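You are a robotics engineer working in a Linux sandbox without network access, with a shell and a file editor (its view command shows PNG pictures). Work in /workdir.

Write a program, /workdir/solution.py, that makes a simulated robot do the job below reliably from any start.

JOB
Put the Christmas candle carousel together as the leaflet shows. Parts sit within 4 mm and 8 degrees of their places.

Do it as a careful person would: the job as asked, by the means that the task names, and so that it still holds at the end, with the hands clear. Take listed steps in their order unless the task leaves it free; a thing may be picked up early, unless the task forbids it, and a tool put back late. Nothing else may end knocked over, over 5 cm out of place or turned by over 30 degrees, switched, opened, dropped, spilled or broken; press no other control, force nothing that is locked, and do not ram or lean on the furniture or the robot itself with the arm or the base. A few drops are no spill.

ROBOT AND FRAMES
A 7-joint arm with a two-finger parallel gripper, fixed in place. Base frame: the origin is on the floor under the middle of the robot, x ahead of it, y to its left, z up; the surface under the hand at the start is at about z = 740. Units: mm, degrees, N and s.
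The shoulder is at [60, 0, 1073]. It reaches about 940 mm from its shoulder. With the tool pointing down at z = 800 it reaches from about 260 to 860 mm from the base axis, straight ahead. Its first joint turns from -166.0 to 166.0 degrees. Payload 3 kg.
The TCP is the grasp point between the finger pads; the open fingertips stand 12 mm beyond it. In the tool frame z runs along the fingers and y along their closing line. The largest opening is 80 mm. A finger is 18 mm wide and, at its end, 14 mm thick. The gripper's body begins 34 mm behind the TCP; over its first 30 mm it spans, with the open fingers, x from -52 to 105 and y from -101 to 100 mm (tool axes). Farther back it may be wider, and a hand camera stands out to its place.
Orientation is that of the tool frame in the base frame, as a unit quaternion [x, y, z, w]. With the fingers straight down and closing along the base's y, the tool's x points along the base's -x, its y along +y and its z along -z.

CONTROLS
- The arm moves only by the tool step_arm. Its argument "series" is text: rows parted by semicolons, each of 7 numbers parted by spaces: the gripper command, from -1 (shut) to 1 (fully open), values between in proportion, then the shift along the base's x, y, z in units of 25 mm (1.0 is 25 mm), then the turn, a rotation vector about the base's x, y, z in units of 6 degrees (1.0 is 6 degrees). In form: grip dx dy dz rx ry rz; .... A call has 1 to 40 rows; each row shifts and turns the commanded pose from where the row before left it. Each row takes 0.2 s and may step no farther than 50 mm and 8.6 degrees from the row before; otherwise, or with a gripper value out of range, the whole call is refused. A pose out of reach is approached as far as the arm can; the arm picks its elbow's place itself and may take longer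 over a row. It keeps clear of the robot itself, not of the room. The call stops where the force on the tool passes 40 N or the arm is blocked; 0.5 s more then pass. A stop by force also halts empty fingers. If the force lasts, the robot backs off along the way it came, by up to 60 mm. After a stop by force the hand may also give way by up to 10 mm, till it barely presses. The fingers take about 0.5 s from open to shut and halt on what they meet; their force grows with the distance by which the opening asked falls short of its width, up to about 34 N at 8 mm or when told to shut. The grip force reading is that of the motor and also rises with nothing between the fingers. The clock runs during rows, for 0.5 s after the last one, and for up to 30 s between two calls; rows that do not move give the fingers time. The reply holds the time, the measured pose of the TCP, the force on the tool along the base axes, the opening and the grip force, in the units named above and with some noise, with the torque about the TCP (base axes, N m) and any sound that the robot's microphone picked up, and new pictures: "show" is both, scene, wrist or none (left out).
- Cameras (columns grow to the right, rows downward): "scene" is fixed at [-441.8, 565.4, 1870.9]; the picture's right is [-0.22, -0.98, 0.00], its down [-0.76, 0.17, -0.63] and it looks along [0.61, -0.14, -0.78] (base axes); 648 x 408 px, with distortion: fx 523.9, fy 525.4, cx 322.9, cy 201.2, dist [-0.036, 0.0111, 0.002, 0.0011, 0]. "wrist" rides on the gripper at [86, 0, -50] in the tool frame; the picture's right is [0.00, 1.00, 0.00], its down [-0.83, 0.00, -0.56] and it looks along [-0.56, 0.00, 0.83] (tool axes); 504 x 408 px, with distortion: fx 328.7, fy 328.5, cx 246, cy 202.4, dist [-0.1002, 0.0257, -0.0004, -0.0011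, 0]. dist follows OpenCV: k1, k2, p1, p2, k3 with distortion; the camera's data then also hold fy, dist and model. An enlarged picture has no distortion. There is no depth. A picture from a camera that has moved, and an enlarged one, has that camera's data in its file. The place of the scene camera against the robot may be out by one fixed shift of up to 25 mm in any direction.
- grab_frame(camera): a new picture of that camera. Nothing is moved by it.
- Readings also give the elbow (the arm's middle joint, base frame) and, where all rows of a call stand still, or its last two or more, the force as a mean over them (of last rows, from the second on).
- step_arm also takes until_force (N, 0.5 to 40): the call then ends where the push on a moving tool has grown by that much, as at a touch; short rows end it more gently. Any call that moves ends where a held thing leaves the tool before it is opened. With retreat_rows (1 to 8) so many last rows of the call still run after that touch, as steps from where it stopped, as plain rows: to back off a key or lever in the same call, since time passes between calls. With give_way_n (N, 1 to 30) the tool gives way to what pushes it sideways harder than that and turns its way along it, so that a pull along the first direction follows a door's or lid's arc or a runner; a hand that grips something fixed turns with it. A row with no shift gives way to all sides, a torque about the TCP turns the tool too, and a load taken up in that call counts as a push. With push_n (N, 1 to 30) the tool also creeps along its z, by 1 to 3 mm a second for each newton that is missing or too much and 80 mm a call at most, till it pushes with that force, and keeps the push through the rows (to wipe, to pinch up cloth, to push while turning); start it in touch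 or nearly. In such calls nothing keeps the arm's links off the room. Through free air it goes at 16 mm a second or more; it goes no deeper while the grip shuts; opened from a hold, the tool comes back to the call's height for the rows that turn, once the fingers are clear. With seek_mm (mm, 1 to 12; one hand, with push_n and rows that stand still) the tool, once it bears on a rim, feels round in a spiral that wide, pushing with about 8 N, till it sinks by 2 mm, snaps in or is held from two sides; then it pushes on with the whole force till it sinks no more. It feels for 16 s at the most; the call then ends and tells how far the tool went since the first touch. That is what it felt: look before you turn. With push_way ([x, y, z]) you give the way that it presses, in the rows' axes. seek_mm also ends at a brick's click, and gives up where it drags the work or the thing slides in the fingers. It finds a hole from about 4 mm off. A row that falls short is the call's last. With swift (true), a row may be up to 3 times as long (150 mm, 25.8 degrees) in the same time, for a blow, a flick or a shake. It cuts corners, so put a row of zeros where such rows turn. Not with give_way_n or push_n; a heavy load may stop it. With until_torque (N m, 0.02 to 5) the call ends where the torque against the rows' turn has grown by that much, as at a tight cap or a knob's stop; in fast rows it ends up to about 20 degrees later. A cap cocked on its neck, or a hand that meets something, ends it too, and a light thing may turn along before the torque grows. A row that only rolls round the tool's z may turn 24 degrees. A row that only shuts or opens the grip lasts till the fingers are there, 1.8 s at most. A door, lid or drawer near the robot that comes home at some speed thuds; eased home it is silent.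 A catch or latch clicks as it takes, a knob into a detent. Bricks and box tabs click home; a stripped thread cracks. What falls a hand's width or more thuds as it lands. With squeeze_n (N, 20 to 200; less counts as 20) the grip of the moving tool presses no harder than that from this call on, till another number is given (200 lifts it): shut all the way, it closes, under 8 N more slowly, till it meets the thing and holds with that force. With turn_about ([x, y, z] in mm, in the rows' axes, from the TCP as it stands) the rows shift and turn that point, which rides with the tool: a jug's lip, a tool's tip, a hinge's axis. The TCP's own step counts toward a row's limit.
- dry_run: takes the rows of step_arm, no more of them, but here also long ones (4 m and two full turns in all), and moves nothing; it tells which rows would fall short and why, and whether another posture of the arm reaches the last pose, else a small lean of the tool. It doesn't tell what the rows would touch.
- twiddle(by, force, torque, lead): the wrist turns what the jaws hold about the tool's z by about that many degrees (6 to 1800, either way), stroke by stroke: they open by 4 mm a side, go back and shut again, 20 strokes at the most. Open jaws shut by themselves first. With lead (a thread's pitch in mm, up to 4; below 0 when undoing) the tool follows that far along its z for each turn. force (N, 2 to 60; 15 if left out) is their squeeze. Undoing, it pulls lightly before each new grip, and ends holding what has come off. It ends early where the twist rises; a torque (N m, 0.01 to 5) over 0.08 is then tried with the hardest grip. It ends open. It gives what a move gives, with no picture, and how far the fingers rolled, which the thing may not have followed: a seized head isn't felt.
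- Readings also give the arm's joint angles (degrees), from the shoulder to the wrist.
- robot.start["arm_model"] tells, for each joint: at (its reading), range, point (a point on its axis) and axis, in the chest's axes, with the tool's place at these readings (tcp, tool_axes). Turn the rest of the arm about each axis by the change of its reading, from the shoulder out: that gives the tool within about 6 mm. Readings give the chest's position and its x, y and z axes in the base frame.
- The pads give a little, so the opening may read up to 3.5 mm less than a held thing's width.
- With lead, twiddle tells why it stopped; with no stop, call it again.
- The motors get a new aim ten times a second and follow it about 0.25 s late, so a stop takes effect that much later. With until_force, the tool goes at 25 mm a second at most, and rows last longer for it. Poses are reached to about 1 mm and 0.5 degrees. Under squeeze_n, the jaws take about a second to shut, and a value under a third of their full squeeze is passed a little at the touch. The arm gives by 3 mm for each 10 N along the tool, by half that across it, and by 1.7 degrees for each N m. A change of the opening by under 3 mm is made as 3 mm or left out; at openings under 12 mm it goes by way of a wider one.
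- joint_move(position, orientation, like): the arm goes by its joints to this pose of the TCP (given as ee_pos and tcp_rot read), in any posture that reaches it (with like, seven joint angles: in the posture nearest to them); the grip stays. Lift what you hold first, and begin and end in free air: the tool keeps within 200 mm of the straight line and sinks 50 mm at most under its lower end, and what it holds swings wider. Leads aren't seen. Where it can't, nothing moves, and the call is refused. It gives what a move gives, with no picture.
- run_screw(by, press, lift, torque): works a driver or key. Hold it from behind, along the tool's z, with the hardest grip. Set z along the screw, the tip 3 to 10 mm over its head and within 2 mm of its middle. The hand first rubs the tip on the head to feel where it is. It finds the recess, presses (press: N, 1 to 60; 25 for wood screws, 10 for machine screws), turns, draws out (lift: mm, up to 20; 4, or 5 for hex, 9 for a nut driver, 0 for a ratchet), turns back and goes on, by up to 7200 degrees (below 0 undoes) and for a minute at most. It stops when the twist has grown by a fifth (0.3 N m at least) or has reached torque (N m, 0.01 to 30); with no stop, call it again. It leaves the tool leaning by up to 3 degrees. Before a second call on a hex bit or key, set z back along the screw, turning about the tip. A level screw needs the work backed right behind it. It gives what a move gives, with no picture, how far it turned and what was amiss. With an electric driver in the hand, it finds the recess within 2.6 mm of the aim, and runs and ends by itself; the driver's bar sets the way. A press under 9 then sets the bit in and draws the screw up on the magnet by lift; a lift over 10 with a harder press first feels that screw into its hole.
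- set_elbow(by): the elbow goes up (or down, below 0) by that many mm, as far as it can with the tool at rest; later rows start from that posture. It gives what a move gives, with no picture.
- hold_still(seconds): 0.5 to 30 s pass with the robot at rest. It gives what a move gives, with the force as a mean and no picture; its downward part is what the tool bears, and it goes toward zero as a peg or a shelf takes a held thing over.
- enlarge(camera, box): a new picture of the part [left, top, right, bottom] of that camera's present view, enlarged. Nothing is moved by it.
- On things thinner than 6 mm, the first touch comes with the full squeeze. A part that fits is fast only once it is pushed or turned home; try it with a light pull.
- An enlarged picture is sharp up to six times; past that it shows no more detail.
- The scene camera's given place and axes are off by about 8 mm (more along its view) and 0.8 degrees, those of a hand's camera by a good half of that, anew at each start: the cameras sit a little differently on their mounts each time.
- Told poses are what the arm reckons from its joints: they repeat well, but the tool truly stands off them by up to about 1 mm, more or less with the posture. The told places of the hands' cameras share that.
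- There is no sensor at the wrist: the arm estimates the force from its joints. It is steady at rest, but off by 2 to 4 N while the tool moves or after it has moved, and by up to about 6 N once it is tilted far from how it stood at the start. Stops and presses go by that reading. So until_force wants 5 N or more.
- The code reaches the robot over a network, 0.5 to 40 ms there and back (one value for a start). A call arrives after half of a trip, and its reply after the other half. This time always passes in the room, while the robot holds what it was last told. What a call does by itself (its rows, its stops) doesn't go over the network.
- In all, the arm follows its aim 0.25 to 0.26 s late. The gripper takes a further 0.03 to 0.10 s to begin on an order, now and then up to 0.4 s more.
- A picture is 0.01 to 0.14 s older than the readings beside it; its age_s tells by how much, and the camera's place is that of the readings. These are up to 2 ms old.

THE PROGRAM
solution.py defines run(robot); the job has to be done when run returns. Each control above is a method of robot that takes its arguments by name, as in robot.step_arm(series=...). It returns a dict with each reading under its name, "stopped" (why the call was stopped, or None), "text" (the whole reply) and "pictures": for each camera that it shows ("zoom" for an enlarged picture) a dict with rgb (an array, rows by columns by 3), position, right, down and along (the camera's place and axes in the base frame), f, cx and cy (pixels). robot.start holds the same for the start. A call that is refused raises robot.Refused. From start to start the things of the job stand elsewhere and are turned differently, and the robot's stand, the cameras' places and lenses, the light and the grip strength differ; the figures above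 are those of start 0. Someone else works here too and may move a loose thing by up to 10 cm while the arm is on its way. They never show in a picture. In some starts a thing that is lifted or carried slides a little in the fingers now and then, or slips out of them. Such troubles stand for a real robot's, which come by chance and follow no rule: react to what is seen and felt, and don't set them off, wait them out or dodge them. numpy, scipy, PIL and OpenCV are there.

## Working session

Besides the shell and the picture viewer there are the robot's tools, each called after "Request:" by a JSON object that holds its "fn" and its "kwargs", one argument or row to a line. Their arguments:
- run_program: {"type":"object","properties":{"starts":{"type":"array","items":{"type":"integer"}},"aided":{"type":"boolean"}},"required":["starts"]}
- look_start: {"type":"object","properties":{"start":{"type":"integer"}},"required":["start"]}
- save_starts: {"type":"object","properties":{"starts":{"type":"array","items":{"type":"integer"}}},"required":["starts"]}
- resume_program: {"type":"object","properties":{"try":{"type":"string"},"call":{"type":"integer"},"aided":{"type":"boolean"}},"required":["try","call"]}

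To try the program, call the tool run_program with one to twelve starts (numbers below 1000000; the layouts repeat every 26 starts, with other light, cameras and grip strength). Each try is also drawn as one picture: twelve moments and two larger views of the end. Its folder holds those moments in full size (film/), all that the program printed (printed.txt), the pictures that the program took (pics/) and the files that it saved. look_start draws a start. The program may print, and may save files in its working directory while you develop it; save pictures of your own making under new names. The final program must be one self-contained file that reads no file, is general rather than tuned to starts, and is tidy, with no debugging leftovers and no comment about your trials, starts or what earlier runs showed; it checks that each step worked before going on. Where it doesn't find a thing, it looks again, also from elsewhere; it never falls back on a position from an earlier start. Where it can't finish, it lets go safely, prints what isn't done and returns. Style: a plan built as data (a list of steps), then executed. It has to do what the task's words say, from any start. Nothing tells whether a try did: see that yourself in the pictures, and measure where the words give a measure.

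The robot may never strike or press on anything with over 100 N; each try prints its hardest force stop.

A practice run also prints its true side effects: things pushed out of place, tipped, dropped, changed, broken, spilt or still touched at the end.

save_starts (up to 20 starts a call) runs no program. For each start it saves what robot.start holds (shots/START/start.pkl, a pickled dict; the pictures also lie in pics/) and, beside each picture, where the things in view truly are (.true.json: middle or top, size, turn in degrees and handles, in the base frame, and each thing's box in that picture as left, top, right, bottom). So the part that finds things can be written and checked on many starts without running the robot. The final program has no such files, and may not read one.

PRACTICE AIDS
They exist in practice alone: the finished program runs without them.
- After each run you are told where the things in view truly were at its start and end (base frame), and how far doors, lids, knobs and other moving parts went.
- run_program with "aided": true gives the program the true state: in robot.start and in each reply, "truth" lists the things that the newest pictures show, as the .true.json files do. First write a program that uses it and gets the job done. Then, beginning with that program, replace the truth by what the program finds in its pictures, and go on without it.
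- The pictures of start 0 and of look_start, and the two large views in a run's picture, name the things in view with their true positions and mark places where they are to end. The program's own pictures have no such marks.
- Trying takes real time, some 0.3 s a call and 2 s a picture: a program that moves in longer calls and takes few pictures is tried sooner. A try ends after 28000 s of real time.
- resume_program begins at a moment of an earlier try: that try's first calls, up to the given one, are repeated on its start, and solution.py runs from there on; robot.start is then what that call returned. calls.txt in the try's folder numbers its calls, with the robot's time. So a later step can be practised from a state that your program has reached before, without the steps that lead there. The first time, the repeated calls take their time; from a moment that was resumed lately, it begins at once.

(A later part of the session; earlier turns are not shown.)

```bash
cd /workdir/dev && cat p0_head.py p1_shapes.py p2_see.py
```

```text
"""Puts the Christmas candle carousel together in the order of its leaflet.

Lengths are in mm and angles in degrees; a pose is a 4 x 4 matrix in the robot's base frame.
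"""
from collections import namedtuple
from itertools import product

import cv2
import numpy as np
from scipy.spatial import cKDTree
from scipy.spatial.transform import Rotation

TABLE = 740.0
X, Y, Z = np.eye(3)
EYE = np.eye(4)


class Trouble(Exception):
    """A move or a check did not turn out as planned; `place` is where to look for the reason."""

    def __init__(self, text, place=None):
        super().__init__(text)
        self.place = place


# ---------------------------------------------------------------- poses

def unit(v):
    return v / np.maximum(np.linalg.norm(v, axis=-1, keepdims=True), 1e-9)


def frame(position=(0, 0, 0), axes=np.eye(3)):
    pose = np.eye(4)
    pose[:3, :3], pose[:3, 3] = axes, position
    return pose


def shift(x=0., y=0., z=0.):
    return frame((x, y, z))


def turn(axis, degrees):
    return frame(axes=Rotation.from_rotvec(axis * degrees, degrees=True).as_matrix())


def twist(v):
    """The pose for a shift v[:3] and a rotation vector v[3:6]."""
    return frame(v[:3], Rotation.from_rotvec(v[3:6], degrees=True).as_matrix())


def squared(pose):
    """The pose with the rounding errors of its axes taken out."""
    return frame(pose[:3, 3], Rotation.from_matrix(pose[:3, :3]).as_matrix())


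def inverse(pose):
    return frame(-pose[:3, :3].T @ pose[:3, 3], pose[:3, :3].T)


def apply(pose, points):
    return np.asarray(points, float) @ pose[:3, :3].T + pose[:3, 3]


def rotation_between(a, b):
    return Rotation.from_matrix(b[:3, :3] @ a[:3, :3].T).as_rotvec(degrees=True)


def angle_between(a, b):
    return np.linalg.norm(rotation_between(a, b))


def distance(a, b):
    return np.linalg.norm(a[:3, 3] - b[:3, 3])


def bearing(v):
    return np.degrees(np.arctan2(v[1], v[0]))


def lean(pose):
    """The angle between a pose's z axis and the vertical."""
    return np.degrees(np.arccos(np.clip(pose[2, 2], -1, 1)))


def on_table(x, y, yaw=0.):
    return shift(x, y, TABLE) @ turn(Z, yaw)


# ---------------------------------------------------------------- shapes

def circle(radius, centre=(0, 0), start=0, end=360):
    count = int(np.clip(9 * np.sqrt(radius), 16, 96) * (end - start) / 360)
    angles = np.radians(np.linspace(start, end, count, endpoint=end - start < 360))
    return radius * np.c_[np.cos(angles), np.sin(angles)] + centre


def rectangle(x0, x1, y0, y1):
    return np.array([(x0, y0), (x1, y0), (x1, y1), (x0, y1)], float)


class Solid:
    """A stack of convex rings: sampled edges for fitting and convex pieces for covering."""

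    def __init__(self, rings, pose=EYE):
        self.rings, self.pose = rings, pose
        rings = apply(pose, rings)
        up, count = pose[:3, 2], rings.shape[1]
        along, rise = np.roll(rings, -1, 1) - rings, np.diff(rings, axis=0)
        sides = unit(np.cross(along[:-1], rise))
        faces = np.concatenate([np.tile(-up, (1, count, 1)), sides, np.tile(up, (1, count, 1))])
        if len(rings) == 1:
            faces[0] = up
        start, run, one, other = (np.vstack([a.reshape(-1, 3), b.reshape(-1, 3)]) for a, b in (
            (rings, rings[:-1]), (along, rise),
            (faces[:-1], sides), (faces[1:], np.roll(sides, 1, 1))))
        bend = (one * other).sum(1)
        crease = (bend < .8) | (bend > .99999) & (np.arange(len(bend)) < rings.size // 3)
        convex = (np.cross(other, one) * run).sum(1) > 0
        pieces = np.ceil(np.linalg.norm(run, axis=1) / 1.5).astype(int)
        edge = np.repeat(np.arange(len(run)), pieces)
        share = (np.arange(len(edge)) - (np.cumsum(pieces) - pieces)[edge] + .5) / pieces[edge]
        self.edges = np.c_[start[edge] + run[edge] * share[:, None], unit(run)[edge], one[edge], other[edge],
                           crease[edge], convex[edge], (np.linalg.norm(run, axis=1) / np.maximum(pieces, 1))[edge]]
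        self.pieces = []
        for low, high, side in zip(rings, rings[1:], sides):
            if (high[0] - low[0]) @ up > .3:
                planes = np.r_[np.c_[side, (side * low).sum(1)], [[*up, high[0] @ up], [*-up, -low[0] @ up]]]
                self.pieces.append((np.vstack([low, high]), planes))
        rim = self.edges[np.isclose(self.edges[:, :3] @ up, rings[-1, 0] @ up), :3]
        middle = rim.mean(0)
        steps = np.linspace(0, 1, int(np.linalg.norm(rim - middle, axis=1).max() / 4) + 2)
        self.lid = (middle + steps[:, None, None] * (rim - middle)).reshape(-1, 3)


def lathe(profile, x=0., y=0.):
    outline = circle(max(r for r, _ in profile))
    outline /= np.hypot(*outline[0])
    return Solid([np.c_[outline * r, np.full(len(outline), z)] for r, z in profile], shift(x, y))


def prism(outline, *levels, pose=EYE):
    """An outline drawn up between two levels; with one level, a mark such as a hole's rim."""
    return Solid([np.c_[outline, np.full(len(outline), z)] for z in levels], pose)


class Shape:
    """Several solids that move as one."""

    def __init__(self, *solids):
        self.solids = solids
        self.edges = np.vstack([solid.edges for solid in solids])
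        self.pieces = [piece for solid in solids for piece in solid.pieces]
        self.corners = np.vstack([corners for corners, _ in self.pieces])
        self.breaks = np.cumsum([len(corners) for corners, _ in self.pieces])[:-1]
        self.centres = np.array([corners.mean(0) for corners, _ in self.pieces])
        self.radii = np.array([np.linalg.norm(c - c.mean(0), axis=1).max() for c, _ in self.pieces])
        self.size = np.ptp(self.corners, axis=0).max()
        self.middle = (self.corners.min(0) + self.corners.max(0)) / 2
        skin = np.vstack([self.corners, self.edges[:, :3]] + [solid.lid for solid in solids])
        cells = np.floor(skin / max(3, self.size / 50)).astype(int)
        self.cloud = skin[np.unique(cells, axis=0, return_index=True)[1]]

    def contour(self, eye, spacing):
        """Points and directions of the outline and the creases that face the eye."""
        edges = self.edges
        sight = eye - edges[:, :3]
        one, other = (sight * edges[:, 6:9]).sum(1) > 0, (sight * edges[:, 9:12]).sum(1) > 0
        edges = edges[(one ^ other) & (edges[:, 13] > 0) | one & other & (edges[:, 12] > 0)]
        edges = edges[np.unique(np.cumsum(edges[:, 14]) // spacing, return_index=True)[1]]
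        return edges[:, :3], edges[:, 3:6]

    def hides(self, points, eye):
        """Which of the points lie behind this shape, seen from the eye."""
        hidden = np.zeros(len(points), bool)
        centres = self.centres - eye
        near = (centres ** 2).sum(1) - (unit(points - eye) @ centres.T) ** 2 < self.radii ** 2
        for i in np.flatnonzero(near.any(0)):
            planes = self.pieces[i][1]
            slope = (points[near[:, i]] - eye) @ planes[:, :3].T
            cut = (planes[:, 3] - .15 - planes[:, :3] @ eye) / np.where(slope == 0, 1e-9, slope)
            hidden[near[:, i]] |= np.where(slope < 0, cut, 0).max(1) < np.where(slope < 0, 1, cut).min(1, initial=1)
        return hidden

    def paint(self, size, project):
        """The silhouette as a mask; `project` takes the shape's points to pixels."""
        mask = np.zeros(size, np.uint8)
        pixels = np.clip(project(self.corners) * 8, -3e4, 3e4).round().astype(np.int32)
        for piece in np.split(pixels, self.breaks):
            cv2.fillConvexPoly(mask, cv2.convexHull(piece), 1, shift=3)
        return mask


def ball(radius, height, start, end):
    angles = np.radians(np.linspace(start, end, 5))
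    return list(zip(radius * np.cos(angles), height + radius * np.sin(angles)))


BLADE = [(11, 5.3), (68.9, 18.9), (75, 17.85), (79.5, 14.2), (82, 8.6)]
BLADE_PITCH = 28.

BASE = Shape(
    lathe([(104.6, 0), (104.6, 12), (99.8, 14), (98.8, 14), (98.8, 20)]),
    lathe([(10.2, 20), (10.2, 22), (2.5, 22), (2.5, 55.5), (1.5, 56.5)]),
    *(lathe([(4.2, 20), (4.2, 35), (3, 36.2)], x=x) for x in (-74, 74)),
    *(lathe([(16, 20), (16, 22.3), (10.5, 23), (10.5, 38)], y=y) for y in (-78, 78)),
    *(prism(circle(8.6, (0, y)), 38) for y in (-78, 78)))
TURNTABLE = Shape(
    lathe([(50, 0), (50, 1.2), (50, 6.5), (50, 8), (8, 8), (8, 40), (4, 43), (4, 145.8), (2.8, 147)]),
    *(lathe([(3, 8), (3, 17), (2, 18)], *apply(turn(Z, a), (34, 0, 0))[:2]) for a in (60, 180, 300)))
TREE = Shape(lathe([(10, 0), (10, 10), (14.5, 10), (7.5, 27), (12, 27), (4.4, 43), (8, 43), (1, 58)]))
SNOWMAN = Shape(lathe([*ball(13.2, 10, -49, 45), (9.5, 21), *ball(9.7, 27.3, -18, 45),
                       (10.5, 35), (10.5, 37), (6.4, 37), (7, 49)]))
CANDLE = Shape(lathe([(7, 0), (7, 60), (1.3, 68)]))
POST = Shape(lathe([(11, 0), (11, 8), (11, 13), (11, 20), (7.3, 24), (9.3, 35.5), (8.9, 52), (7.05, 71),
                    (9.5, 76), (9.5, 90.5), (4, 90.5), (4, 102.8), (2.8, 104)]))
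BRIDGE = Shape(
    prism(np.vstack([circle(14, (76, 0), -90, 90), circle(14, (-76, 0), 90, 270)]), 0, 12),
    *(prism(circle(r, (x, 0)), 12) for x, r in ((-74, 6.7), (0, 7.5), (74, 6.7))))
HUB = Shape(
    lathe([(29, 0), (29, 18), (8, 18), (8, 30), (9.5, 34), (8.2, 39.5), (2, 44.5)]),
    *(prism(rectangle(15.25, 26.75, -4.25, 4.25), 18, pose=turn(Z, a)) for a in range(0, 360, 60)))
VANE = Shape(
    prism(rectangle(-6.3, 10.7, -4.85, 4.85), .25, 17.85),
    prism(rectangle(-4.25, 4.25, -2.8, 2.8), -13.7, .25),
    prism([(x, -y) for x, y in BLADE] + BLADE[::-1], -1.2, 1.2, pose=shift(z=10) @ turn(X, BLADE_PITCH)))
VANE_RACK = Shape(
    prism(np.vstack([circle(4, (151 * x, 21 * y), 90 * k, 90 * k + 90)
                     for k, (x, y) in enumerate([(1, 1), (-1, 1), (-1, -1), (1, -1)])]), 0, 22),
    *(prism(rectangle(-3, 3, -4.5, 4.5) + (52 * k - 130, 0), 22) for k in range(6)))
POST_RACK = Shape(prism(rectangle(-115, 115, -30, 30), 0, 18))
LEAFLET = Shape(prism(rectangle(-210, 210, 0, 297), -2, 0, pose=shift(z=5) @ turn(X, 60)),
                prism(rectangle(-210, 210, 2, 160), 0, 2))
FINGER = Shape(prism(rectangle(-9, 9, 0, 14), -7, 12.5),
               Solid([np.c_[rectangle(-11, 11, 10, 27), np.full(4, -34)], np.c_[rectangle(-9, 9, 2, 16), np.full(4, -7)]]))


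# ---------------------------------------------------------------- pictures

def sample(image, pixels):
    return cv2.remap(image, np.float32(pixels), None, cv2.INTER_LINEAR, borderMode=cv2.BORDER_CONSTANT)


def grow(mask, by):
    return cv2.dilate(mask, cv2.getStructuringElement(cv2.MORPH_ELLIPSE, (2 * by + 1,) * 2))


def shrink(mask, by):
    return 1 - grow(1 - mask, by)


def table_tint(views):
    """The table's hue and brightness: the coolest of the colours that fill much of the pictures."""
    hues = np.vstack([view.hues()[::6, ::6].reshape(-1, 3) for view in views])
    hues = hues[(hues[:, 1] < .13) & (hues[:, 2] > 3.6)]
    tint = np.median(hues[hues[:, 0] < np.percentile(hues[:, 0], 15)], 0)
    for _ in range(3):
        tint = np.median(hues[np.abs(hues - tint)[:, :2].max(1) < .07], 0)
    return tint


class View:
    """A picture without distortion, with the pose of its camera; `near` holds the fingers and their load."""

    def __init__(self, picture, tool, opening):
        axes = Rotation.from_matrix(np.c_[picture['right'], picture['down'], picture['along']]).as_matrix()
        self.pose, self.tool = frame(picture['position'], axes), tool
        self.near = [(FINGER, tool @ turn(Z, side) @ shift(y=opening / 2)) for side in (0, 180)]
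        self.focal, self.centre = picture['f'], np.array([picture['cx'], picture['cy']])
        lens = np.array([[self.focal, 0, picture['cx']], [0, self.focal, picture['cy']], [0, 0, 1]])
        true_lens = lens.copy()
        true_lens[1, 1] = picture.get('fy', self.focal)
        self.rgb = cv2.undistort(np.ascontiguousarray(picture['rgb']), true_lens,
                                 np.asarray(picture.get('dist', np.zeros(5)), float), None, lens)
        self.size = self.rgb.shape[:2]
        self.soft = cv2.GaussianBlur(20 * np.sqrt(self.rgb + np.float32(8)), (0, 0), .9)
        across, down = (cv2.Sobel(self.soft, -1, *way, scale=.125) for way in ((1, 0), (0, 1)))
        grain = np.dstack([(across ** 2 - down ** 2).sum(2), 2 * (across * down).sum(2)])
        self.grain = cv2.GaussianBlur(grain / ((across ** 2 + down ** 2).sum(2, keepdims=True) + 25), (0, 0), 1.2)
        self.colours, self.clear, self.over_table = {}, None, None

    def hues(self):
        """Red and blue against green, and the brightness, all as logarithms."""
        red, green, blue = cv2.split(np.log(cv2.GaussianBlur(np.float32(self.rgb), (0, 0), .8) + 6))
        return np.dstack([red - green, blue - green, green])

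    def sort_colours(self, tint):
        red, blue, light = cv2.split(self.hues() - np.float32(tint))
        wood = (red > .13) & (red < .85) & (blue < -.12)
        self.colours = {'table': (np.abs(red) < .1) & (np.abs(blue) < .1),
                        'green': (red < -.08) & (blue < -.15),
                        'red': (red > .8) | (red > .45) & (blue > -.12),
                        'pale': wood & (red - light / 4 < .7),
                        'dark': wood & (red - light / 4 > .55),
                        'grey': (red > .1) & (red < .45) & (blue > -.13),
                        'warm': red > .25}
        self.clear = grow(sum(self.mask(*body) for body in self.near), 5) == 0

    @property
    def eye(self):
        return self.pose[:3, 3]

    def pixels(self, points):
        """Projects points that are given in the camera's frame."""
        return points[..., :2] / np.maximum(points[..., 2:], 1) * self.focal + self.centre

    def project(self, points):
        return self.pixels(apply(inverse(self.pose), points))

    def ground(self):
        """Where the ray of each pixel meets the level of the table."""
        pixels = np.dstack(np.meshgrid(*map(np.arange, self.size[::-1])))
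        rays = np.dstack([(pixels - self.centre) / self.focal, np.ones(self.size)]) @ self.pose[:3, :3].T
        return (self.eye + rays * (TABLE - self.eye[2]) / np.minimum(rays[..., 2:], -1e-3))[..., :2]

    def holds(self, pixels, margin=3):
        return ((pixels > margin) & (pixels < np.array(self.size[::-1]) - 1 - margin)).all(-1)

    def mask(self, shape, pose):
        return shape.paint(self.size, lambda points: self.project(apply(pose, points)))

    def outline(self, shape, pose, cover):
        """Points and directions, in the shape's frame, of its edges that nothing covers."""
        eye = apply(inverse(pose), self.eye)
        points, runs = shape.contour(eye, 3 * np.linalg.norm(eye - shape.middle) / self.focal)
        seen = self.holds(self.project(apply(pose, points)))
        points, runs = points[seen], runs[seen]
        seen = ~shape.hides(points, eye)
        for other, where in [*cover, *self.near]:
            seen &= ~other.hides(apply(inverse(where) @ pose, points), apply(inverse(where), self.eye))
        return points[seen], runs[seen]

    def edges_near(self, pixels, normals, reach):
        """Offsets along the normals to the likeliest edges, and the strengths of those."""
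        steps = np.arange(-reach - 1.5, reach + 1.6, .5)
        line = pixels[:, None] + steps[:, None] * normals[:, None]
        aside = normals[:, None, ::-1] * (-1.5, 1.5)
        profile = sum(cv2.remap(self.soft, np.float32(line + k * aside), None, cv2.INTER_CUBIC,
                                borderMode=cv2.BORDER_REPLICATE) for k in (-1, 0, 1)) / 3
        slope = np.linalg.norm(profile[:, 2:] - profile[:, :-2], axis=2)
        before, here, after, steps = slope[:, :-2], slope[:, 1:-1], slope[:, 2:], steps[2:-2]
        merit = ((here >= before) & (here > after)) * here / (here + 2 * reach + 4) * np.exp(-(steps / reach) ** 2)
        best = np.arange(len(pixels)), merit.argmax(1)
        bend = np.minimum(before[best] - 2 * here[best] + after[best], -1e-6)
        found = merit[best] > 0
        return found * (steps[best[1]] + .25 * (before[best] - after[best]) / bend), found * here[best]


Fit = namedtuple('Fit', 'pose support count mount moved')


def normals_of(view, placed, points, runs):
    pixels = view.pixels(apply(placed, points))
    return pixels, unit(view.pixels(apply(placed, points + .1 * runs)) - pixels)[:, ::-1] * (-1, 1)


def glance(shape, pose, views):
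    """A quick measure of how well the pictures' grain follows the shape's edges."""
    marks = [np.zeros(10)]
    for view in views:
        placed = inverse(view.pose) @ pose
        eye = inverse(placed)[:3, 3]
        pixels, normals = normals_of(view, placed, *shape.contour(eye, 3 * np.linalg.norm(eye) / view.focal))
        seen = view.holds(pixels)
        if seen.any():
            (a, b), (x, y) = sample(view.grain, pixels[None, seen])[0].T, normals[seen].T
            marks.append(a * (x * x - y * y) + b * 2 * x * y)
    return np.concatenate(marks).mean()


def refine(shape, pose, views, spread, cover=(), pivot=None, start=None, reaches=(6, 4, 3, 2)):
    """Fits a shape's edges to pictures.

    `spread` is how far the pose may be off along and about the axes of `pivot`; six further numbers
    tell the same of the camera on its mount. `support` is the share of the edges that were found.
    """
    pivot = shift(*apply(pose, shape.middle)) if pivot is None else pivot
    spread = np.r_[spread, np.zeros(12 - len(spread))]
    free, rest = np.flatnonzero(spread), inverse(pivot) @ pose
    moved = np.zeros(12) if start is None else start.copy()
    for reach in reaches:
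        rows, offsets, weights = [np.zeros((0, len(free)))], [[]], [[]]
        for view in views:
            def placed(x):
                return inverse(view.pose @ twist(x[6:])) @ pivot @ twist(x[:6]) @ rest
            points, runs = view.outline(shape, view.pose @ placed(moved), cover)
            if len(points):
                pixels, normals = normals_of(view, placed(moved), points, runs)
                offset, strength = view.edges_near(pixels, normals, reach)
                rows.append(np.transpose([
                    ((view.pixels(apply(placed(moved + .01 * np.eye(12)[i]), points)) - pixels) * normals).sum(1) / .01
                    for i in free]))
                offsets.append(offset)
                weights.append(strength ** 2 / (strength ** 2 + 16))
        rows, offsets, weights = np.vstack(rows), np.concatenate(offsets), np.concatenate(weights)
        step = np.zeros(len(free))
        for scale in (reach, reach / 2, reach / 3, reach / 3):
            trust = weights / (1 + ((offsets - rows @ step) / scale) ** 2) ** 2 / scale ** 2 / 3
            step = np.linalg.solve(rows.T * trust @ rows + np.diag(spread[free] ** -2.),
                                   rows.T * trust @ offsets - moved[free] / spread[free] ** 2)
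        moved[free] += step
    support = (weights * np.exp(-(offsets - rows @ step) ** 2 / 1.5)).sum() / (len(weights) + 2)
    return Fit(pivot @ twist(moved[:6]) @ rest, support, len(weights), twist(moved[6:]), moved)
```

```bash
cd /workdir/dev && cat p3_arm.py p4_world.py
```

```text
# ---------------------------------------------------------------- the arm

DOWN = frame(axes=np.diag([-1., 1., -1.]))


def between(start, end, step):
    """Postures from one to another, with no joint turning by more than the step."""
    return np.linspace(start, end, int(np.abs(end - start).max() / step) + 2)


class Arm:
    """Kinematics and moves; `aim` is the pose that the tool was last told to take."""

    def __init__(self, robot):
        self.robot, self.now = robot, robot.start
        model = robot.start['arm_model']
        chest = frame(robot.start['chest position'], np.transpose(robot.start['chest axes']))
        self.zero, self.limits = np.array(model['at']), np.array(model['range']).T
        self.points, self.axes = apply(chest, model['point']), unit(model['axis'] @ chest[:3, :3].T)
        self.home = chest @ frame(model['tcp'], Rotation.from_matrix(np.transpose(model['tool_axes'])).as_matrix())
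        self.shoulder = self.points[0]
        self.aim, self.jaws = self.pose, self.opening

    @property
    def pose(self):
        return frame(self.now['ee_pos'], Rotation.from_quat(self.now['tcp_rot']).as_matrix())

    @property
    def opening(self):
        return self.now['opening']

    @property
    def joints(self):
        return np.array(self.now['joint angles'], float)

    def forward(self, joints):
        """Tool poses, and the points and axes of the joints, for rows of joint angles."""
        link = np.tile(EYE, (len(joints), 1, 1))
        points, axes = np.zeros((2, len(joints), 7, 3))
        for j, (point, axis) in enumerate(zip(self.points, self.axes)):
            points[:, j], axes[:, j] = link[:, :3, :3] @ point + link[:, :3, 3], link[:, :3, :3] @ axis
            step = np.tile(EYE, (len(joints), 1, 1))
            step[:, :3, :3] = Rotation.from_rotvec(
                np.outer(joints[:, j] - self.zero[j], axis), degrees=True).as_matrix()
            step[:, :3, 3] = point - step[:, :3, :3] @ point
            link = link @ step
        return link @ self.home, points, axes

    def solve(self, poses, seed=None, margin=7):
        """Elbow-up joint angles for the poses, and whether each pose is reached within the joints' limits."""
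        poses = np.array(poses)
        low, high = self.limits + [[margin], [-margin]]
        joints = np.tile([0., 20, 0, 115, 0, 45, 0], (len(poses), 1))
        joints[:, 0] = bearing((poses[:, :3, 3] - 200 * poses[:, :3, 2] - self.shoulder).T)
        roll = joints[:, 0] - bearing(np.cross(poses[:, :3, 1], Z).T)
        joints[:, 6] = (roll - (low[6] + high[6]) / 2 + 180) % 360 + (low[6] + high[6]) / 2 - 180
        if seed is not None:
            joints[:] = seed
        for _ in range(40):
            tool, points, axes = self.forward(joints)
            turned = Rotation.from_matrix(poses[:, :3, :3] @ tool[:, :3, :3].transpose(0, 2, 1)).as_rotvec()
            error = np.c_[poses[:, :3, 3] - tool[:, :3, 3], 200 * turned]
            reached = np.abs(error).max(1) < .3
            if reached.all():
                break
            slopes = np.concatenate([np.cross(axes, tool[:, None, :3, 3] - points), 200 * axes], 2)
            slopes[:, 2] = 0
            step = np.degrees(np.linalg.solve(slopes @ slopes.transpose(0, 2, 1) + 100 * np.eye(7),
                                              slopes @ error[..., None])[..., 0])
            joints = np.clip(joints + step / np.maximum(1, np.abs(step).max(1, keepdims=True) / 20), low, high)
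        return joints, reached

    def strain(self, joints):
        """How near the joints are to their limits and to a stretched wrist."""
        room = np.minimum(joints - self.limits[0], self.limits[1] - joints)
        return ((np.maximum(0, 1 - room / 30) ** 2).sum(1) * 4 + np.maximum(0, 1 - joints[:, 5] / 15)
                + np.abs(joints[:, 4]) / 120 + np.abs(joints[:, 6]) / 300)

    def balls(self, joints):
        """Centres and radii of balls that enclose the wrist and the forearm."""
        _, points, axes = self.forward(joints)
        elbow, wrist, flange = points[:, 3], points[:, 5], points[:, 6]
        centres = [wrist, wrist + 75 * axes[:, 5], wrist - 75 * axes[:, 5], flange - 107 * axes[:, 6],
                   (2 * wrist + elbow) / 3, elbow]
        return np.stack(centres, 1), np.array([62, 60, 60, 75, 95, 110])

    def send(self, rows, **options):
        grip = np.clip(self.jaws / 40 - 1, -1, 1)
        for first in range(0, len(rows), 40):
            series = '; '.join(' '.join(f'{value:.4f}' for value in (grip, *row)) for row in rows[first:first + 40])
            self.now = self.robot.step_arm(series=series, **options)
            if self.now['stopped']:
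                return False
        return True

    def line(self, pose, speed=150., **options):
        """Goes straight to the pose; tells whether it got there without a stop."""
        way, turned = pose[:3, 3] - self.aim[:3, 3], rotation_between(self.aim, pose)
        count = int(max(np.linalg.norm(way) / (.2 * speed), np.linalg.norm(turned) / 7)) + 1
        free = self.send([np.r_[way / 25, turned / 6] / count] * count, **options)
        if free:
            self.aim = pose
        else:
            gone = unit(way) * ((self.pose[:3, 3] - self.aim[:3, 3]) @ unit(way))
            self.aim = shift(*gone) @ self.aim
        if distance(self.aim, self.pose) > 4 or angle_between(self.aim, self.pose) > 2:
            self.aim, free = self.pose, False
        return free

    def swing(self, joints):
        """Goes to a posture by the joints, or in short straight lines where that is refused."""
        poses = self.forward(between(self.joints, joints, 6))[0]
        try:
            self.now = self.robot.joint_move(
                position=poses[-1, :3, 3].tolist(), like=joints.tolist(),
                orientation=Rotation.from_matrix(poses[-1, :3, :3]).as_quat().tolist())
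        except self.robot.Refused:
            return all(self.line(pose) for pose in poses[1:])
        arrived = not self.now['stopped'] and distance(poses[-1], self.pose) < 4
        self.aim = poses[-1] if arrived else self.pose
        return arrived

    def grip(self, opening, **options):
        self.jaws = opening
        self.send([np.zeros(6)], **options)

    def wait(self, seconds):
        self.now = self.robot.hold_still(seconds=seconds)

    def picture(self):
        self.wait(.5)
        return self.robot.grab_frame(camera='wrist')['pictures']['wrist']


# ---------------------------------------------------------------- what is on the table

def resting(shape, pose):
    """The pose, lowered until the shape touches the level z = 0."""
    return shift(z=-apply(pose, shape.corners)[:, 2].min()) @ pose


def toppled(shape, *angles):
    return [resting(shape, turn(Y, angle)) for angle in angles]


def lying_vane(roll):
    """A vane rolled about its blade, with both its ends on the ground."""
    poses = [resting(VANE, turn(Y, pitch) @ turn(X, roll)) for pitch in np.arange(-15, 25, .2)]
    return min(poses, key=lambda pose: apply(pose, VANE.middle)[2])


RACK_TOP = 22.
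BLADE_FLAT = shift(z=1.2) @ turn(X, -BLADE_PITCH) @ shift(z=-10)

# `fold` is the number of like positions in a full turn; `rests` are the poses in which a thing is laid out,
# `falls` those in which it may also come to lie.
Kind = namedtuple('Kind', 'name shape colour count fold rests falls', defaults=([EYE], []))
ROUND = 24
KINDS = {kind.name: kind for kind in (
    Kind('base', BASE, 'dark', 1, 2),
    Kind('leaflet', LEAFLET, 'grey', 1, 1),
    Kind('vane rack', VANE_RACK, 'pale', 1, 2),
    Kind('post rack', POST_RACK, 'pale', 1, 2),
    Kind('bridge', BRIDGE, 'dark', 1, 2),
    Kind('turntable', TURNTABLE, 'pale', 1, 3, falls=toppled(TURNTABLE, 108.4)),
    Kind('hub', HUB, 'red', 1, 6),
    Kind('candle', CANDLE, 'red', 2, ROUND, falls=toppled(CANDLE, 90)),
    Kind('post', POST, 'pale', 2, ROUND, falls=toppled(POST, 91.2)),
    Kind('tree', TREE, 'green', 2, ROUND, falls=toppled(TREE, 98.4)),
    Kind('snowman', SNOWMAN, 'grey', 1, ROUND, falls=toppled(SNOWMAN, 95.7)),
    Kind('vane', VANE, 'pale', 6, 1,
         rests=[*map(lying_vane, (-90, -80, -40, 90, 152)), BLADE_FLAT, shift(z=RACK_TOP) @ BLADE_FLAT]))}


def around(radius, height, *angles):
    return [turn(Z, angle) @ shift(radius, 0, height) for angle in angles]


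# The steps of the leaflet. `seats` are in the holder's frame. A part goes in by `depth`; it is let go `short` of
# that and drops home.
Step = namedtuple('Step', 'part holder seats depth short', defaults=(.5,))
PLAN = [
    Step('turntable', 'base', [shift(z=24)], 33),
    Step('snowman', 'turntable', around(34, 8, 300), 10),
    Step('tree', 'turntable', around(34, 8, 60, 180), 10),
    Step('candle', 'base', around(78, 23.5, 90, 270), 15),
    Step('post', 'base', around(74, 21, 0, 180), 15),
    Step('bridge', 'base', [shift(z=110.5)], 60),
    Step('hub', 'base', [shift(z=144.8)], 27),
    Step('vane', 'hub', around(21.3, 17.8, *range(0, 360, 60)), 14, 8)]
DROOP = turn(Y, 2.6)

# Where parts may stand in their racks.
PERCHES = {
    'candle': ('post rack', [shift(55 * k - 82.5, 0, 6) for k in range(4)]),
    'post': ('post rack', [shift(55 * k - 82.5, 0, 18.5) for k in range(4)]),
    'vane': ('vane rack', [shift(52 * k - 130, 0, RACK_TOP) @ turn(Z, side) @ turn(Y, 3)
                           for k in range(6) for side in (90, -90)])}

ROTORS = (TURNTABLE, HUB)
# How far the things that take other parts may shift and turn between two looks.
PLAY = {BASE: [3, 3, 0, 0, 0, 1], TURNTABLE: [1.5, 1.5, 0, .4, .4, 3], HUB: [1.5, 1.5, 0, 1, 1, 3]}
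CELL, SPAN = 4., 1200.
GRID = np.dstack(np.meshgrid(*[np.arange(-SPAN, SPAN, CELL)] * 2))


def spins(kind):
    return [turn(Z, angle) for angle in np.arange(0, 360, 360 / kind.fold)]


def like(kind, pose, other):
    """Of the poses that look the same as this one, the nearest to the other."""
    return min((pose @ spin for spin in spins(kind)), key=lambda pose: angle_between(pose, other))


def at_level(points, z):
    return np.concatenate([points, np.full(points.shape[:-1] + (1,), z)], -1)


class Thing:
    """A thing and its pose; in the hand or once fitted, it follows its holder."""

    def __init__(self, kind, pose):
        self.kind, self.shape, self.holder, self.local = kind, kind.shape, None, squared(pose)

    @property
    def pose(self):
        return self.local if self.holder is None else self.holder.pose @ self.local

    @pose.setter
    def pose(self, pose):
        self.local = squared(pose if self.holder is None else inverse(self.holder.pose) @ pose)

    @property
    def middle(self):
        return apply(self.pose, self.shape.middle)

    @property
    def cloud(self):
        return apply(self.pose, self.shape.cloud)

    def attach(self, holder):
        pose, self.holder = self.pose, holder
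        self.pose = pose


class World:
    """The things that the wrist camera has found."""

    def __init__(self):
        self.things, self.mount, self.tint, self.top = [], EYE, None, None

    def all(self, name):
        return [thing for thing in self.things if thing.kind.name == name]

    def loose(self, name):
        return [thing for thing in self.all(name) if thing.holder is None]

    def seats(self, step):
        """The poses of a step's seats that are still empty."""
        taken = [thing.pose for thing in self.all(step.part) if isinstance(thing.holder, Thing)]
        return [holder.pose @ seat for holder in self.all(step.holder) for seat in step.seats
                if all(distance(holder.pose @ seat, other) > 12 for other in taken)]

    def standing(self, *leave):
        return [thing for thing in self.things if thing not in leave and not isinstance(thing.holder, Arm)]

    def cover(self, *leave):
        return [(thing.shape, thing.pose) for thing in self.standing(*leave)]

    def family(self, holder):
        """A thing and all that has been fitted to it."""
        return [holder] + [part for thing in self.things if thing.holder is holder for part in self.family(thing)]

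    def rigid(self, holder):
        """A thing and the fitted parts that cannot turn against it."""
        return [holder] + [part for part in self.things if part.holder is holder and part.shape not in ROTORS]

    def whole(self, holder):
        """One shape for a thing and those parts."""
        parts = self.rigid(holder)
        return holder.shape if len(parts) == 1 else Shape(*(
            Solid(solid.rings, inverse(holder.pose) @ part.pose @ solid.pose)
            for part in parts for solid in part.shape.solids))

    def take_in(self, view):
        view.sort_colours(self.tint)
        if self.top is not None:
            view.over_table = sample(self.top, (view.ground() + SPAN) / CELL) > 0
        return view

    def map_table(self, views):
        self.tint, self.top = table_tint(views), None
        table = sum(sample(np.float32(self.take_in(view).colours['table'] & view.clear),
                           view.project(at_level(GRID, TABLE))) * (view.pose[2, 2] < -.7) for view in views)
        table = cv2.morphologyEx(np.uint8(table > .5), cv2.MORPH_OPEN, np.ones((7, 7)))
        outlines = cv2.findContours(table, cv2.RETR_EXTERNAL, cv2.CHAIN_APPROX_SIMPLE)[0]
        self.top = cv2.fillConvexPoly(np.zeros_like(table), cv2.convexHull(max(outlines, key=cv2.contourArea)), 1)
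        for view in views:
            self.take_in(view)

    def evidence(self, kind, view, *leave):
        """Per pixel: 1 for the kind's colour where no known thing explains it, -1 for bare table."""
        alike, other = np.zeros((2, *view.size), np.uint8)
        for thing in self.standing(*leave):
            same = thing.kind.colour == kind.colour or thing.shape in (LEAFLET, BASE) and kind.colour != 'green'
            (alike if same else other)[:] |= view.mask(thing.shape, thing.pose)
        alike, own = grow(alike, 2), view.colours[kind.colour]
        marks = np.where(own, 1., -.3 * (other == 0)) * (alike == 0) * view.over_table
        return np.float32(np.where(view.colours['table'], -1, marks) * view.clear)

    def strays(self, view):
        """Places round the hand where a picture shows something that no known thing explains."""
        def margin(point):
            return int(5 * view.focal / max(np.linalg.norm(point - view.eye, axis=-1).min(), 50)) + 1

        ground, thick = view.ground(), margin(view.eye * (1, 1, 0) + TABLE * Z)
        odd = (view.colours['warm'] | view.colours['green']) & (shrink(np.uint8(view.clear), thick) > 0)
        odd &= sample(shrink(self.top, 6), (ground + SPAN) / CELL) > 0
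        odd &= np.linalg.norm(ground - view.tool[:2, 3], axis=2) < 200
        for thing in self.standing():
            odd &= grow(view.mask(thing.shape, thing.pose), margin(thing.cloud)) == 0
        pixels = cv2.connectedComponentsWithStats(shrink(np.uint8(odd), (thick + 1) // 2))[3][1:].astype(int)
        return ground[pixels[:, 1], pixels[:, 0]]

    @staticmethod
    def seeing(views, point, most=4):
        """The views that have the point nearest to their middles."""
        away = [np.linalg.norm(view.project(point) - view.centre) for view in views]
        return [views[i] for i in np.argsort(away) if views[i].holds(views[i].project(point), 12)
                and views[i].clear[tuple(np.int32(views[i].project(point)[::-1]))]][:most]

    @staticmethod
    def spots(kind, marks):
        """Places on the table where the kind's colour gathers, the strongest first."""
        level = at_level(GRID, TABLE + min(kind.shape.middle[2], 20))
        seen = sum(sample(np.dstack([np.maximum(mark, 0), np.float32(view.clear)]), view.project(level))
                   for view, mark in marks.items())
        blur = min(kind.shape.size / 6, 40) / CELL
        heap = cv2.GaussianBlur(seen[..., 0] / np.maximum(seen[..., 1], 1), (0, 0), blur)
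        peaks = (heap == grow(heap, int(2 * blur) + 2)) & (heap > .06)
        return GRID[peaks][np.argsort(-heap[peaks])][:kind.count + 6]

    @staticmethod
    def guesses(kind, rests, spot, marks):
        """Resting poses near a spot whose silhouettes best cover the kind's colour."""
        shape = kind.shape
        step = max(1.5, shape.size / 70)
        half, slack = int(.75 * shape.size / step) + 4, int((.3 * shape.size + 10) / step)
        offsets = np.arange(-half - slack, half + slack + 1) * step
        found = []
        for rest in rests:
            middle = apply(rest, shape.middle)
            level = TABLE + min(middle[2], 20)
            plane = at_level(np.dstack(np.meshgrid(offsets, offsets)) + spot, level)
            flat = {view: sample(np.dstack([mark, np.maximum(mark, 0)]), view.project(plane))
                    for view, mark in marks.items()}
            fold = 1 if lean(rest) > 1 else 360 if shape in (BASE, *ROTORS) or kind.fold == ROUND else kind.fold
            for yaw in np.arange(0, 360 / fold, 5 + 5 * (shape.size < 150)):
                pose = on_table(*spot, yaw) @ shift(*-middle[:2]) @ rest
                score, area = 0, 0
                for view in marks:
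                    def cast(points):
                        rays = apply(pose, points) - view.eye
                        return (view.eye[:2] + rays[:, :2] * (level - view.eye[2]) / np.minimum(rays[:, 2:], -1)
                                - spot) / step + half
                    mask = shape.paint((2 * half + 1,) * 2, cast)
                    pattern = np.float32(np.dstack([mask, -1. * (grow(mask, 4) - mask)]))
                    score = score + cv2.matchTemplate(flat[view], pattern, cv2.TM_CCORR)
                    area += int(mask.sum())
                _, best, _, cell = cv2.minMaxLoc(score)
                found.append((best / (area + 1), id(rest), shift(*(np.array(cell) - slack) * step) @ pose))
        found.sort(key=lambda guess: -guess[0])
        kept = []
        for score, rest, pose in found:
            if score > max(.05, .5 * found[0][0]) and all(
                    rest != other or angle_between(pose, seen) > 30 for other, seen in kept):
                kept.append((rest, pose))
        return [pose for _, pose in kept[:8]]

    def settle(self, kind, pose, views, *leave, spin=False):
        """Fits a resting thing; `spin` first tries all turns of a round body about its own axis."""
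        cover = self.cover(*leave)
        spread = [5, 5, .4, .4, .4, 0 if kind.fold == ROUND and lean(pose) < 20 else 6]
        fit = refine(kind.shape, pose, views, spread, cover, reaches=(8, 5, 3, 2))
        if spin and kind.shape in (BASE, *ROTORS):
            poses = [fit.pose @ turn(Z, angle) for angle in np.arange(0, 360 / kind.fold, 2)]
            pose = max(poses, key=lambda pose: glance(kind.shape, pose, views))
            fit = refine(kind.shape, pose, views, spread, cover, reaches=(4, 3, 2))
        return fit

    def loosen(self, fit, views, *leave):
        """Fits a vane in all its freedoms, since it may lean on something; keeps the fit it has if that will do."""
        middle, best = shift(*apply(fit.pose, VANE.middle)), fit
        sight = unit(views[0].eye - middle[:3, 3])
        for height, roll in product((0, 8, 16), (0, -15, 15)) if fit.support < .7 else ():
            pose = shift(*sight * height) @ middle @ turn(fit.pose[:3, 0], roll) @ inverse(middle) @ fit.pose
            other = refine(VANE, pose, views, [5, 5, 5, 10, 10, 10], self.cover(*leave), reaches=(8, 5, 3, 3, 2))
            if other.support > max(best.support, fit.support + .06) and self.possible(VANE, other.pose):
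                best = other
        return best

    def possible(self, shape, pose):
        """Whether a shape in this pose stays out of the table."""
        points = apply(pose, shape.cloud)
        sunk = points[None, points[:, 2] < TABLE - 3, :2]
        return not sunk.size or not sample(cv2.erode(self.top, np.ones((7, 7))), (sunk + SPAN) / CELL).any()

    @staticmethod
    def fill(shape, pose, marks):
        """How well the silhouette agrees with the colours, from -1 to 1."""
        total, area = 0, 1
        for view, mark in marks.items():
            mask = view.mask(shape, pose)
            total += (mark * mask).sum() - (np.maximum(mark, 0) * (grow(mask, 5) - grow(mask, 1))).sum()
            area += np.where(mark == 0, .25, 1)[(mask > 0) & view.clear & view.over_table].sum()
        return total / area

    def candidates(self, kind, rests, marks):
        """Poses in which a thing of this kind may lie on the table."""
        poses = []
        for spot in self.spots(kind, marks):
            near = self.seeing(list(marks), np.r_[spot, TABLE + 10], 3)
            poses += self.guesses(kind, rests, spot, {view: marks[view] for view in near}) if near else []
        return [pose for pose in poses if self.possible(kind.shape, pose)]

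    def merit(self, kind, fit, marks, perched):
        """Edges and colours both count, but before a rack of its own colour a part shows only its edges."""
        fill = self.fill(kind.shape, fit.pose, marks)
        if fill > .1 and fit.support > (.38 if len(marks) > 1 else .5):
            return fit.support + fill / 2 + .1 * perched
        vacant = all(distance(fit.pose, thing.pose) > 16 for thing in self.things if thing.kind.name in PERCHES)
        return (fit.support + .17) * (perched and vacant and fill > -.1)

    def find(self, kind, views, fallen=False):
        """Adds the things of this kind that are not known yet, as far as the pictures show them."""
        if len(self.all(kind.name)) >= kind.count:
            return
        marks = {view: self.evidence(kind, view) for view in views}
        rack, perches = PERCHES.get(kind.name, (None, ()))
        poses = [(thing.pose @ perch, True) for thing in self.all(rack) for perch in perches]
        poses += [(seat, True) for step in PLAN if step.part == kind.name for seat in self.seats(step)]
        poses += [(pose, False) for pose in self.candidates(kind, kind.rests + kind.falls * fallen, marks)]
        fits = []
        for pose, perched in poses:
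            near = self.seeing(views, apply(pose, kind.shape.middle * (1, .2, .2)))
            if near and self.fill(kind.shape, pose, {view: marks[view] for view in near}) > -.15:
                fits.append((self.settle(kind, pose, near, spin=True), near, perched))
        while fits and len(self.all(kind.name)) < kind.count:
            merits = [self.merit(kind, fit, {view: marks[view] for view in near}, perched) for fit, near, perched in fits]
            fit, near, _ = fits.pop(int(np.argmax(merits)))
            note('find', kind.name, fit.pose, fit.support, max(merits), len(near))
            if max(merits) < .62:
                break
            self.things.append(Thing(kind, (self.loosen(fit, near) if kind.shape is VANE else fit).pose))
            marks = {view: self.evidence(kind, view) for view in views}

    def spin(self, rotor, views, far=False):
        """Finds how the turntable or the hub is turned; with `far` it may have gone beyond its next like position."""
        shape, parts = self.whole(rotor), self.rigid(rotor)
        telling = shape if rotor.shape is HUB else Shape(*shape.solids[1:])
        half = 180 if far and parts[1:] else 180 / rotor.kind.fold - 5 * bool(parts[1:])
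        poses = [rotor.pose @ turn(Z, angle) for angle in np.arange(-half, half, 2)]
        marks = np.array([glance(telling, pose, views) for pose in poses])
        peaks = [poses[i] for i in np.argsort(-marks) if marks[i] >= np.roll(marks, 3 - i)[:7].max()]
        fits = [refine(shape, pose, views, PLAY[rotor.shape], self.cover(*parts), pose)
                for pose in [rotor.pose] + peaks[:3]]
        fit = max(fits, key=lambda fit: fit.support + (.02 + .08 * bool(parts[1:])) * (fit is fits[0]))
        if fit.support > .45 and fit.count > max(100, .7 * fits[0].count):
            if angle_between(fit.pose, rotor.pose) > 4: note('spin', rotor.kind.name, rotor.pose, fit.pose, np.array([f.support * 100 for f in fits]))
            rotor.pose = fit.pose

    def follow(self, views):
        """Finds the base anew, with all that stands on it."""
        base, = self.all('base')
        shape, parts, before, fits = self.whole(base), self.rigid(base), base.pose, []
        marks = {view: self.evidence(base.kind, view, *self.family(base)) for view in views}
        for base.pose in [before] + self.candidates(base.kind, [turn(Z, bearing(before[:3, 0]))], marks):
            fits.append(refine(shape, base.pose, views, [5, 5, 0, 0, 0, 4], self.cover(*parts), reaches=(8, 5, 3, 2)))
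        fit = max(fits, key=lambda fit: fit.support * (fit.count > 200) + .05 * (fit is fits[0]))
        note('follow', fit.pose, fit.support, fit.count)
        base.pose = fit.pose if fit.support > .5 and fit.count > 200 else before
        for rotor in self.family(base):
            if rotor.shape in ROTORS:
                self.spin(rotor, views, far=True)

    def touch_up(self, view):
        """Takes small errors out of the places of the loose things that a picture shows."""
        for thing in [thing for thing in self.things if thing.holder is None and thing.shape is not BASE]:
            fit = refine(thing.shape, thing.pose, [view], [3, 3, 0, 0, 0, 3], self.cover(thing), reaches=(12, 8, 5, 3))
            if fit.support > .55 and fit.count > 80:
                thing.pose = fit.pose

    def find_all(self, views, fallen=True):
        """Looks for all that is missing; tells whether everything is known then."""
        for also_fallen, kind in product((False, True)[:1 + fallen], KINDS.values()):
            self.find(kind, views, also_fallen)
        return len(self.things) == sum(kind.count for kind in KINDS.values())

    def update(self, views):
        """Fits the loose things anew, or forgets them where the table is bare, and looks for what is missing."""
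        self.follow(views)
        for thing in [thing for thing in self.things if thing.holder is None and thing.shape is not BASE]:
            near = self.seeing(views, thing.middle)
            fit = self.settle(thing.kind, thing.pose, near, thing)
            bare = [view.colours['table'][(view.mask(thing.shape, thing.pose) > 0) & view.clear] for view in near]
            if fit.support > .55 and len(near) > 1:
                thing.pose = fit.pose
            elif any(pixels.size > 50 and pixels.mean() > .4 for pixels in bare):
                note('forget', thing.kind.name, thing.pose)
                self.things.remove(thing)
        return self.find_all(views)

    def calibrate(self, views):
        """Finds how the camera sits on its mount from pictures of the base, taken from several sides."""
        base, = self.all('base')
        spread = [10, 10, .5, 0, 0, 4, 6, 6, 12, .6, .6, .6]
        fits = [refine(BASE, base.pose, views, spread, start=depth * np.eye(12)[8], reaches=(16, 10, 6, 4))
                for depth in (-24, -12, 0, 12, 24)]
        fit = max(fits, key=lambda fit: fit.support)
        for view in views:
            view.pose = view.pose @ fit.mount
        pose = self.settle(base.kind, fit.pose, views, base, spin=True).pose
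        for view in views:
            view.pose = view.pose @ inverse(fit.mount)
        fit = refine(BASE, on_table(*pose[:2, 3], bearing(pose[:3, 0])), views, spread,
                     start=np.r_[np.zeros(6), fit.moved[6:]], reaches=(6, 4, 3, 3, 2, 2))
        note('calibrate', fit.moved[6:], fit.support)
        if fit.support > .55:
            base.pose, self.mount = fit.pose, fit.mount
        return fit.support > .55
```

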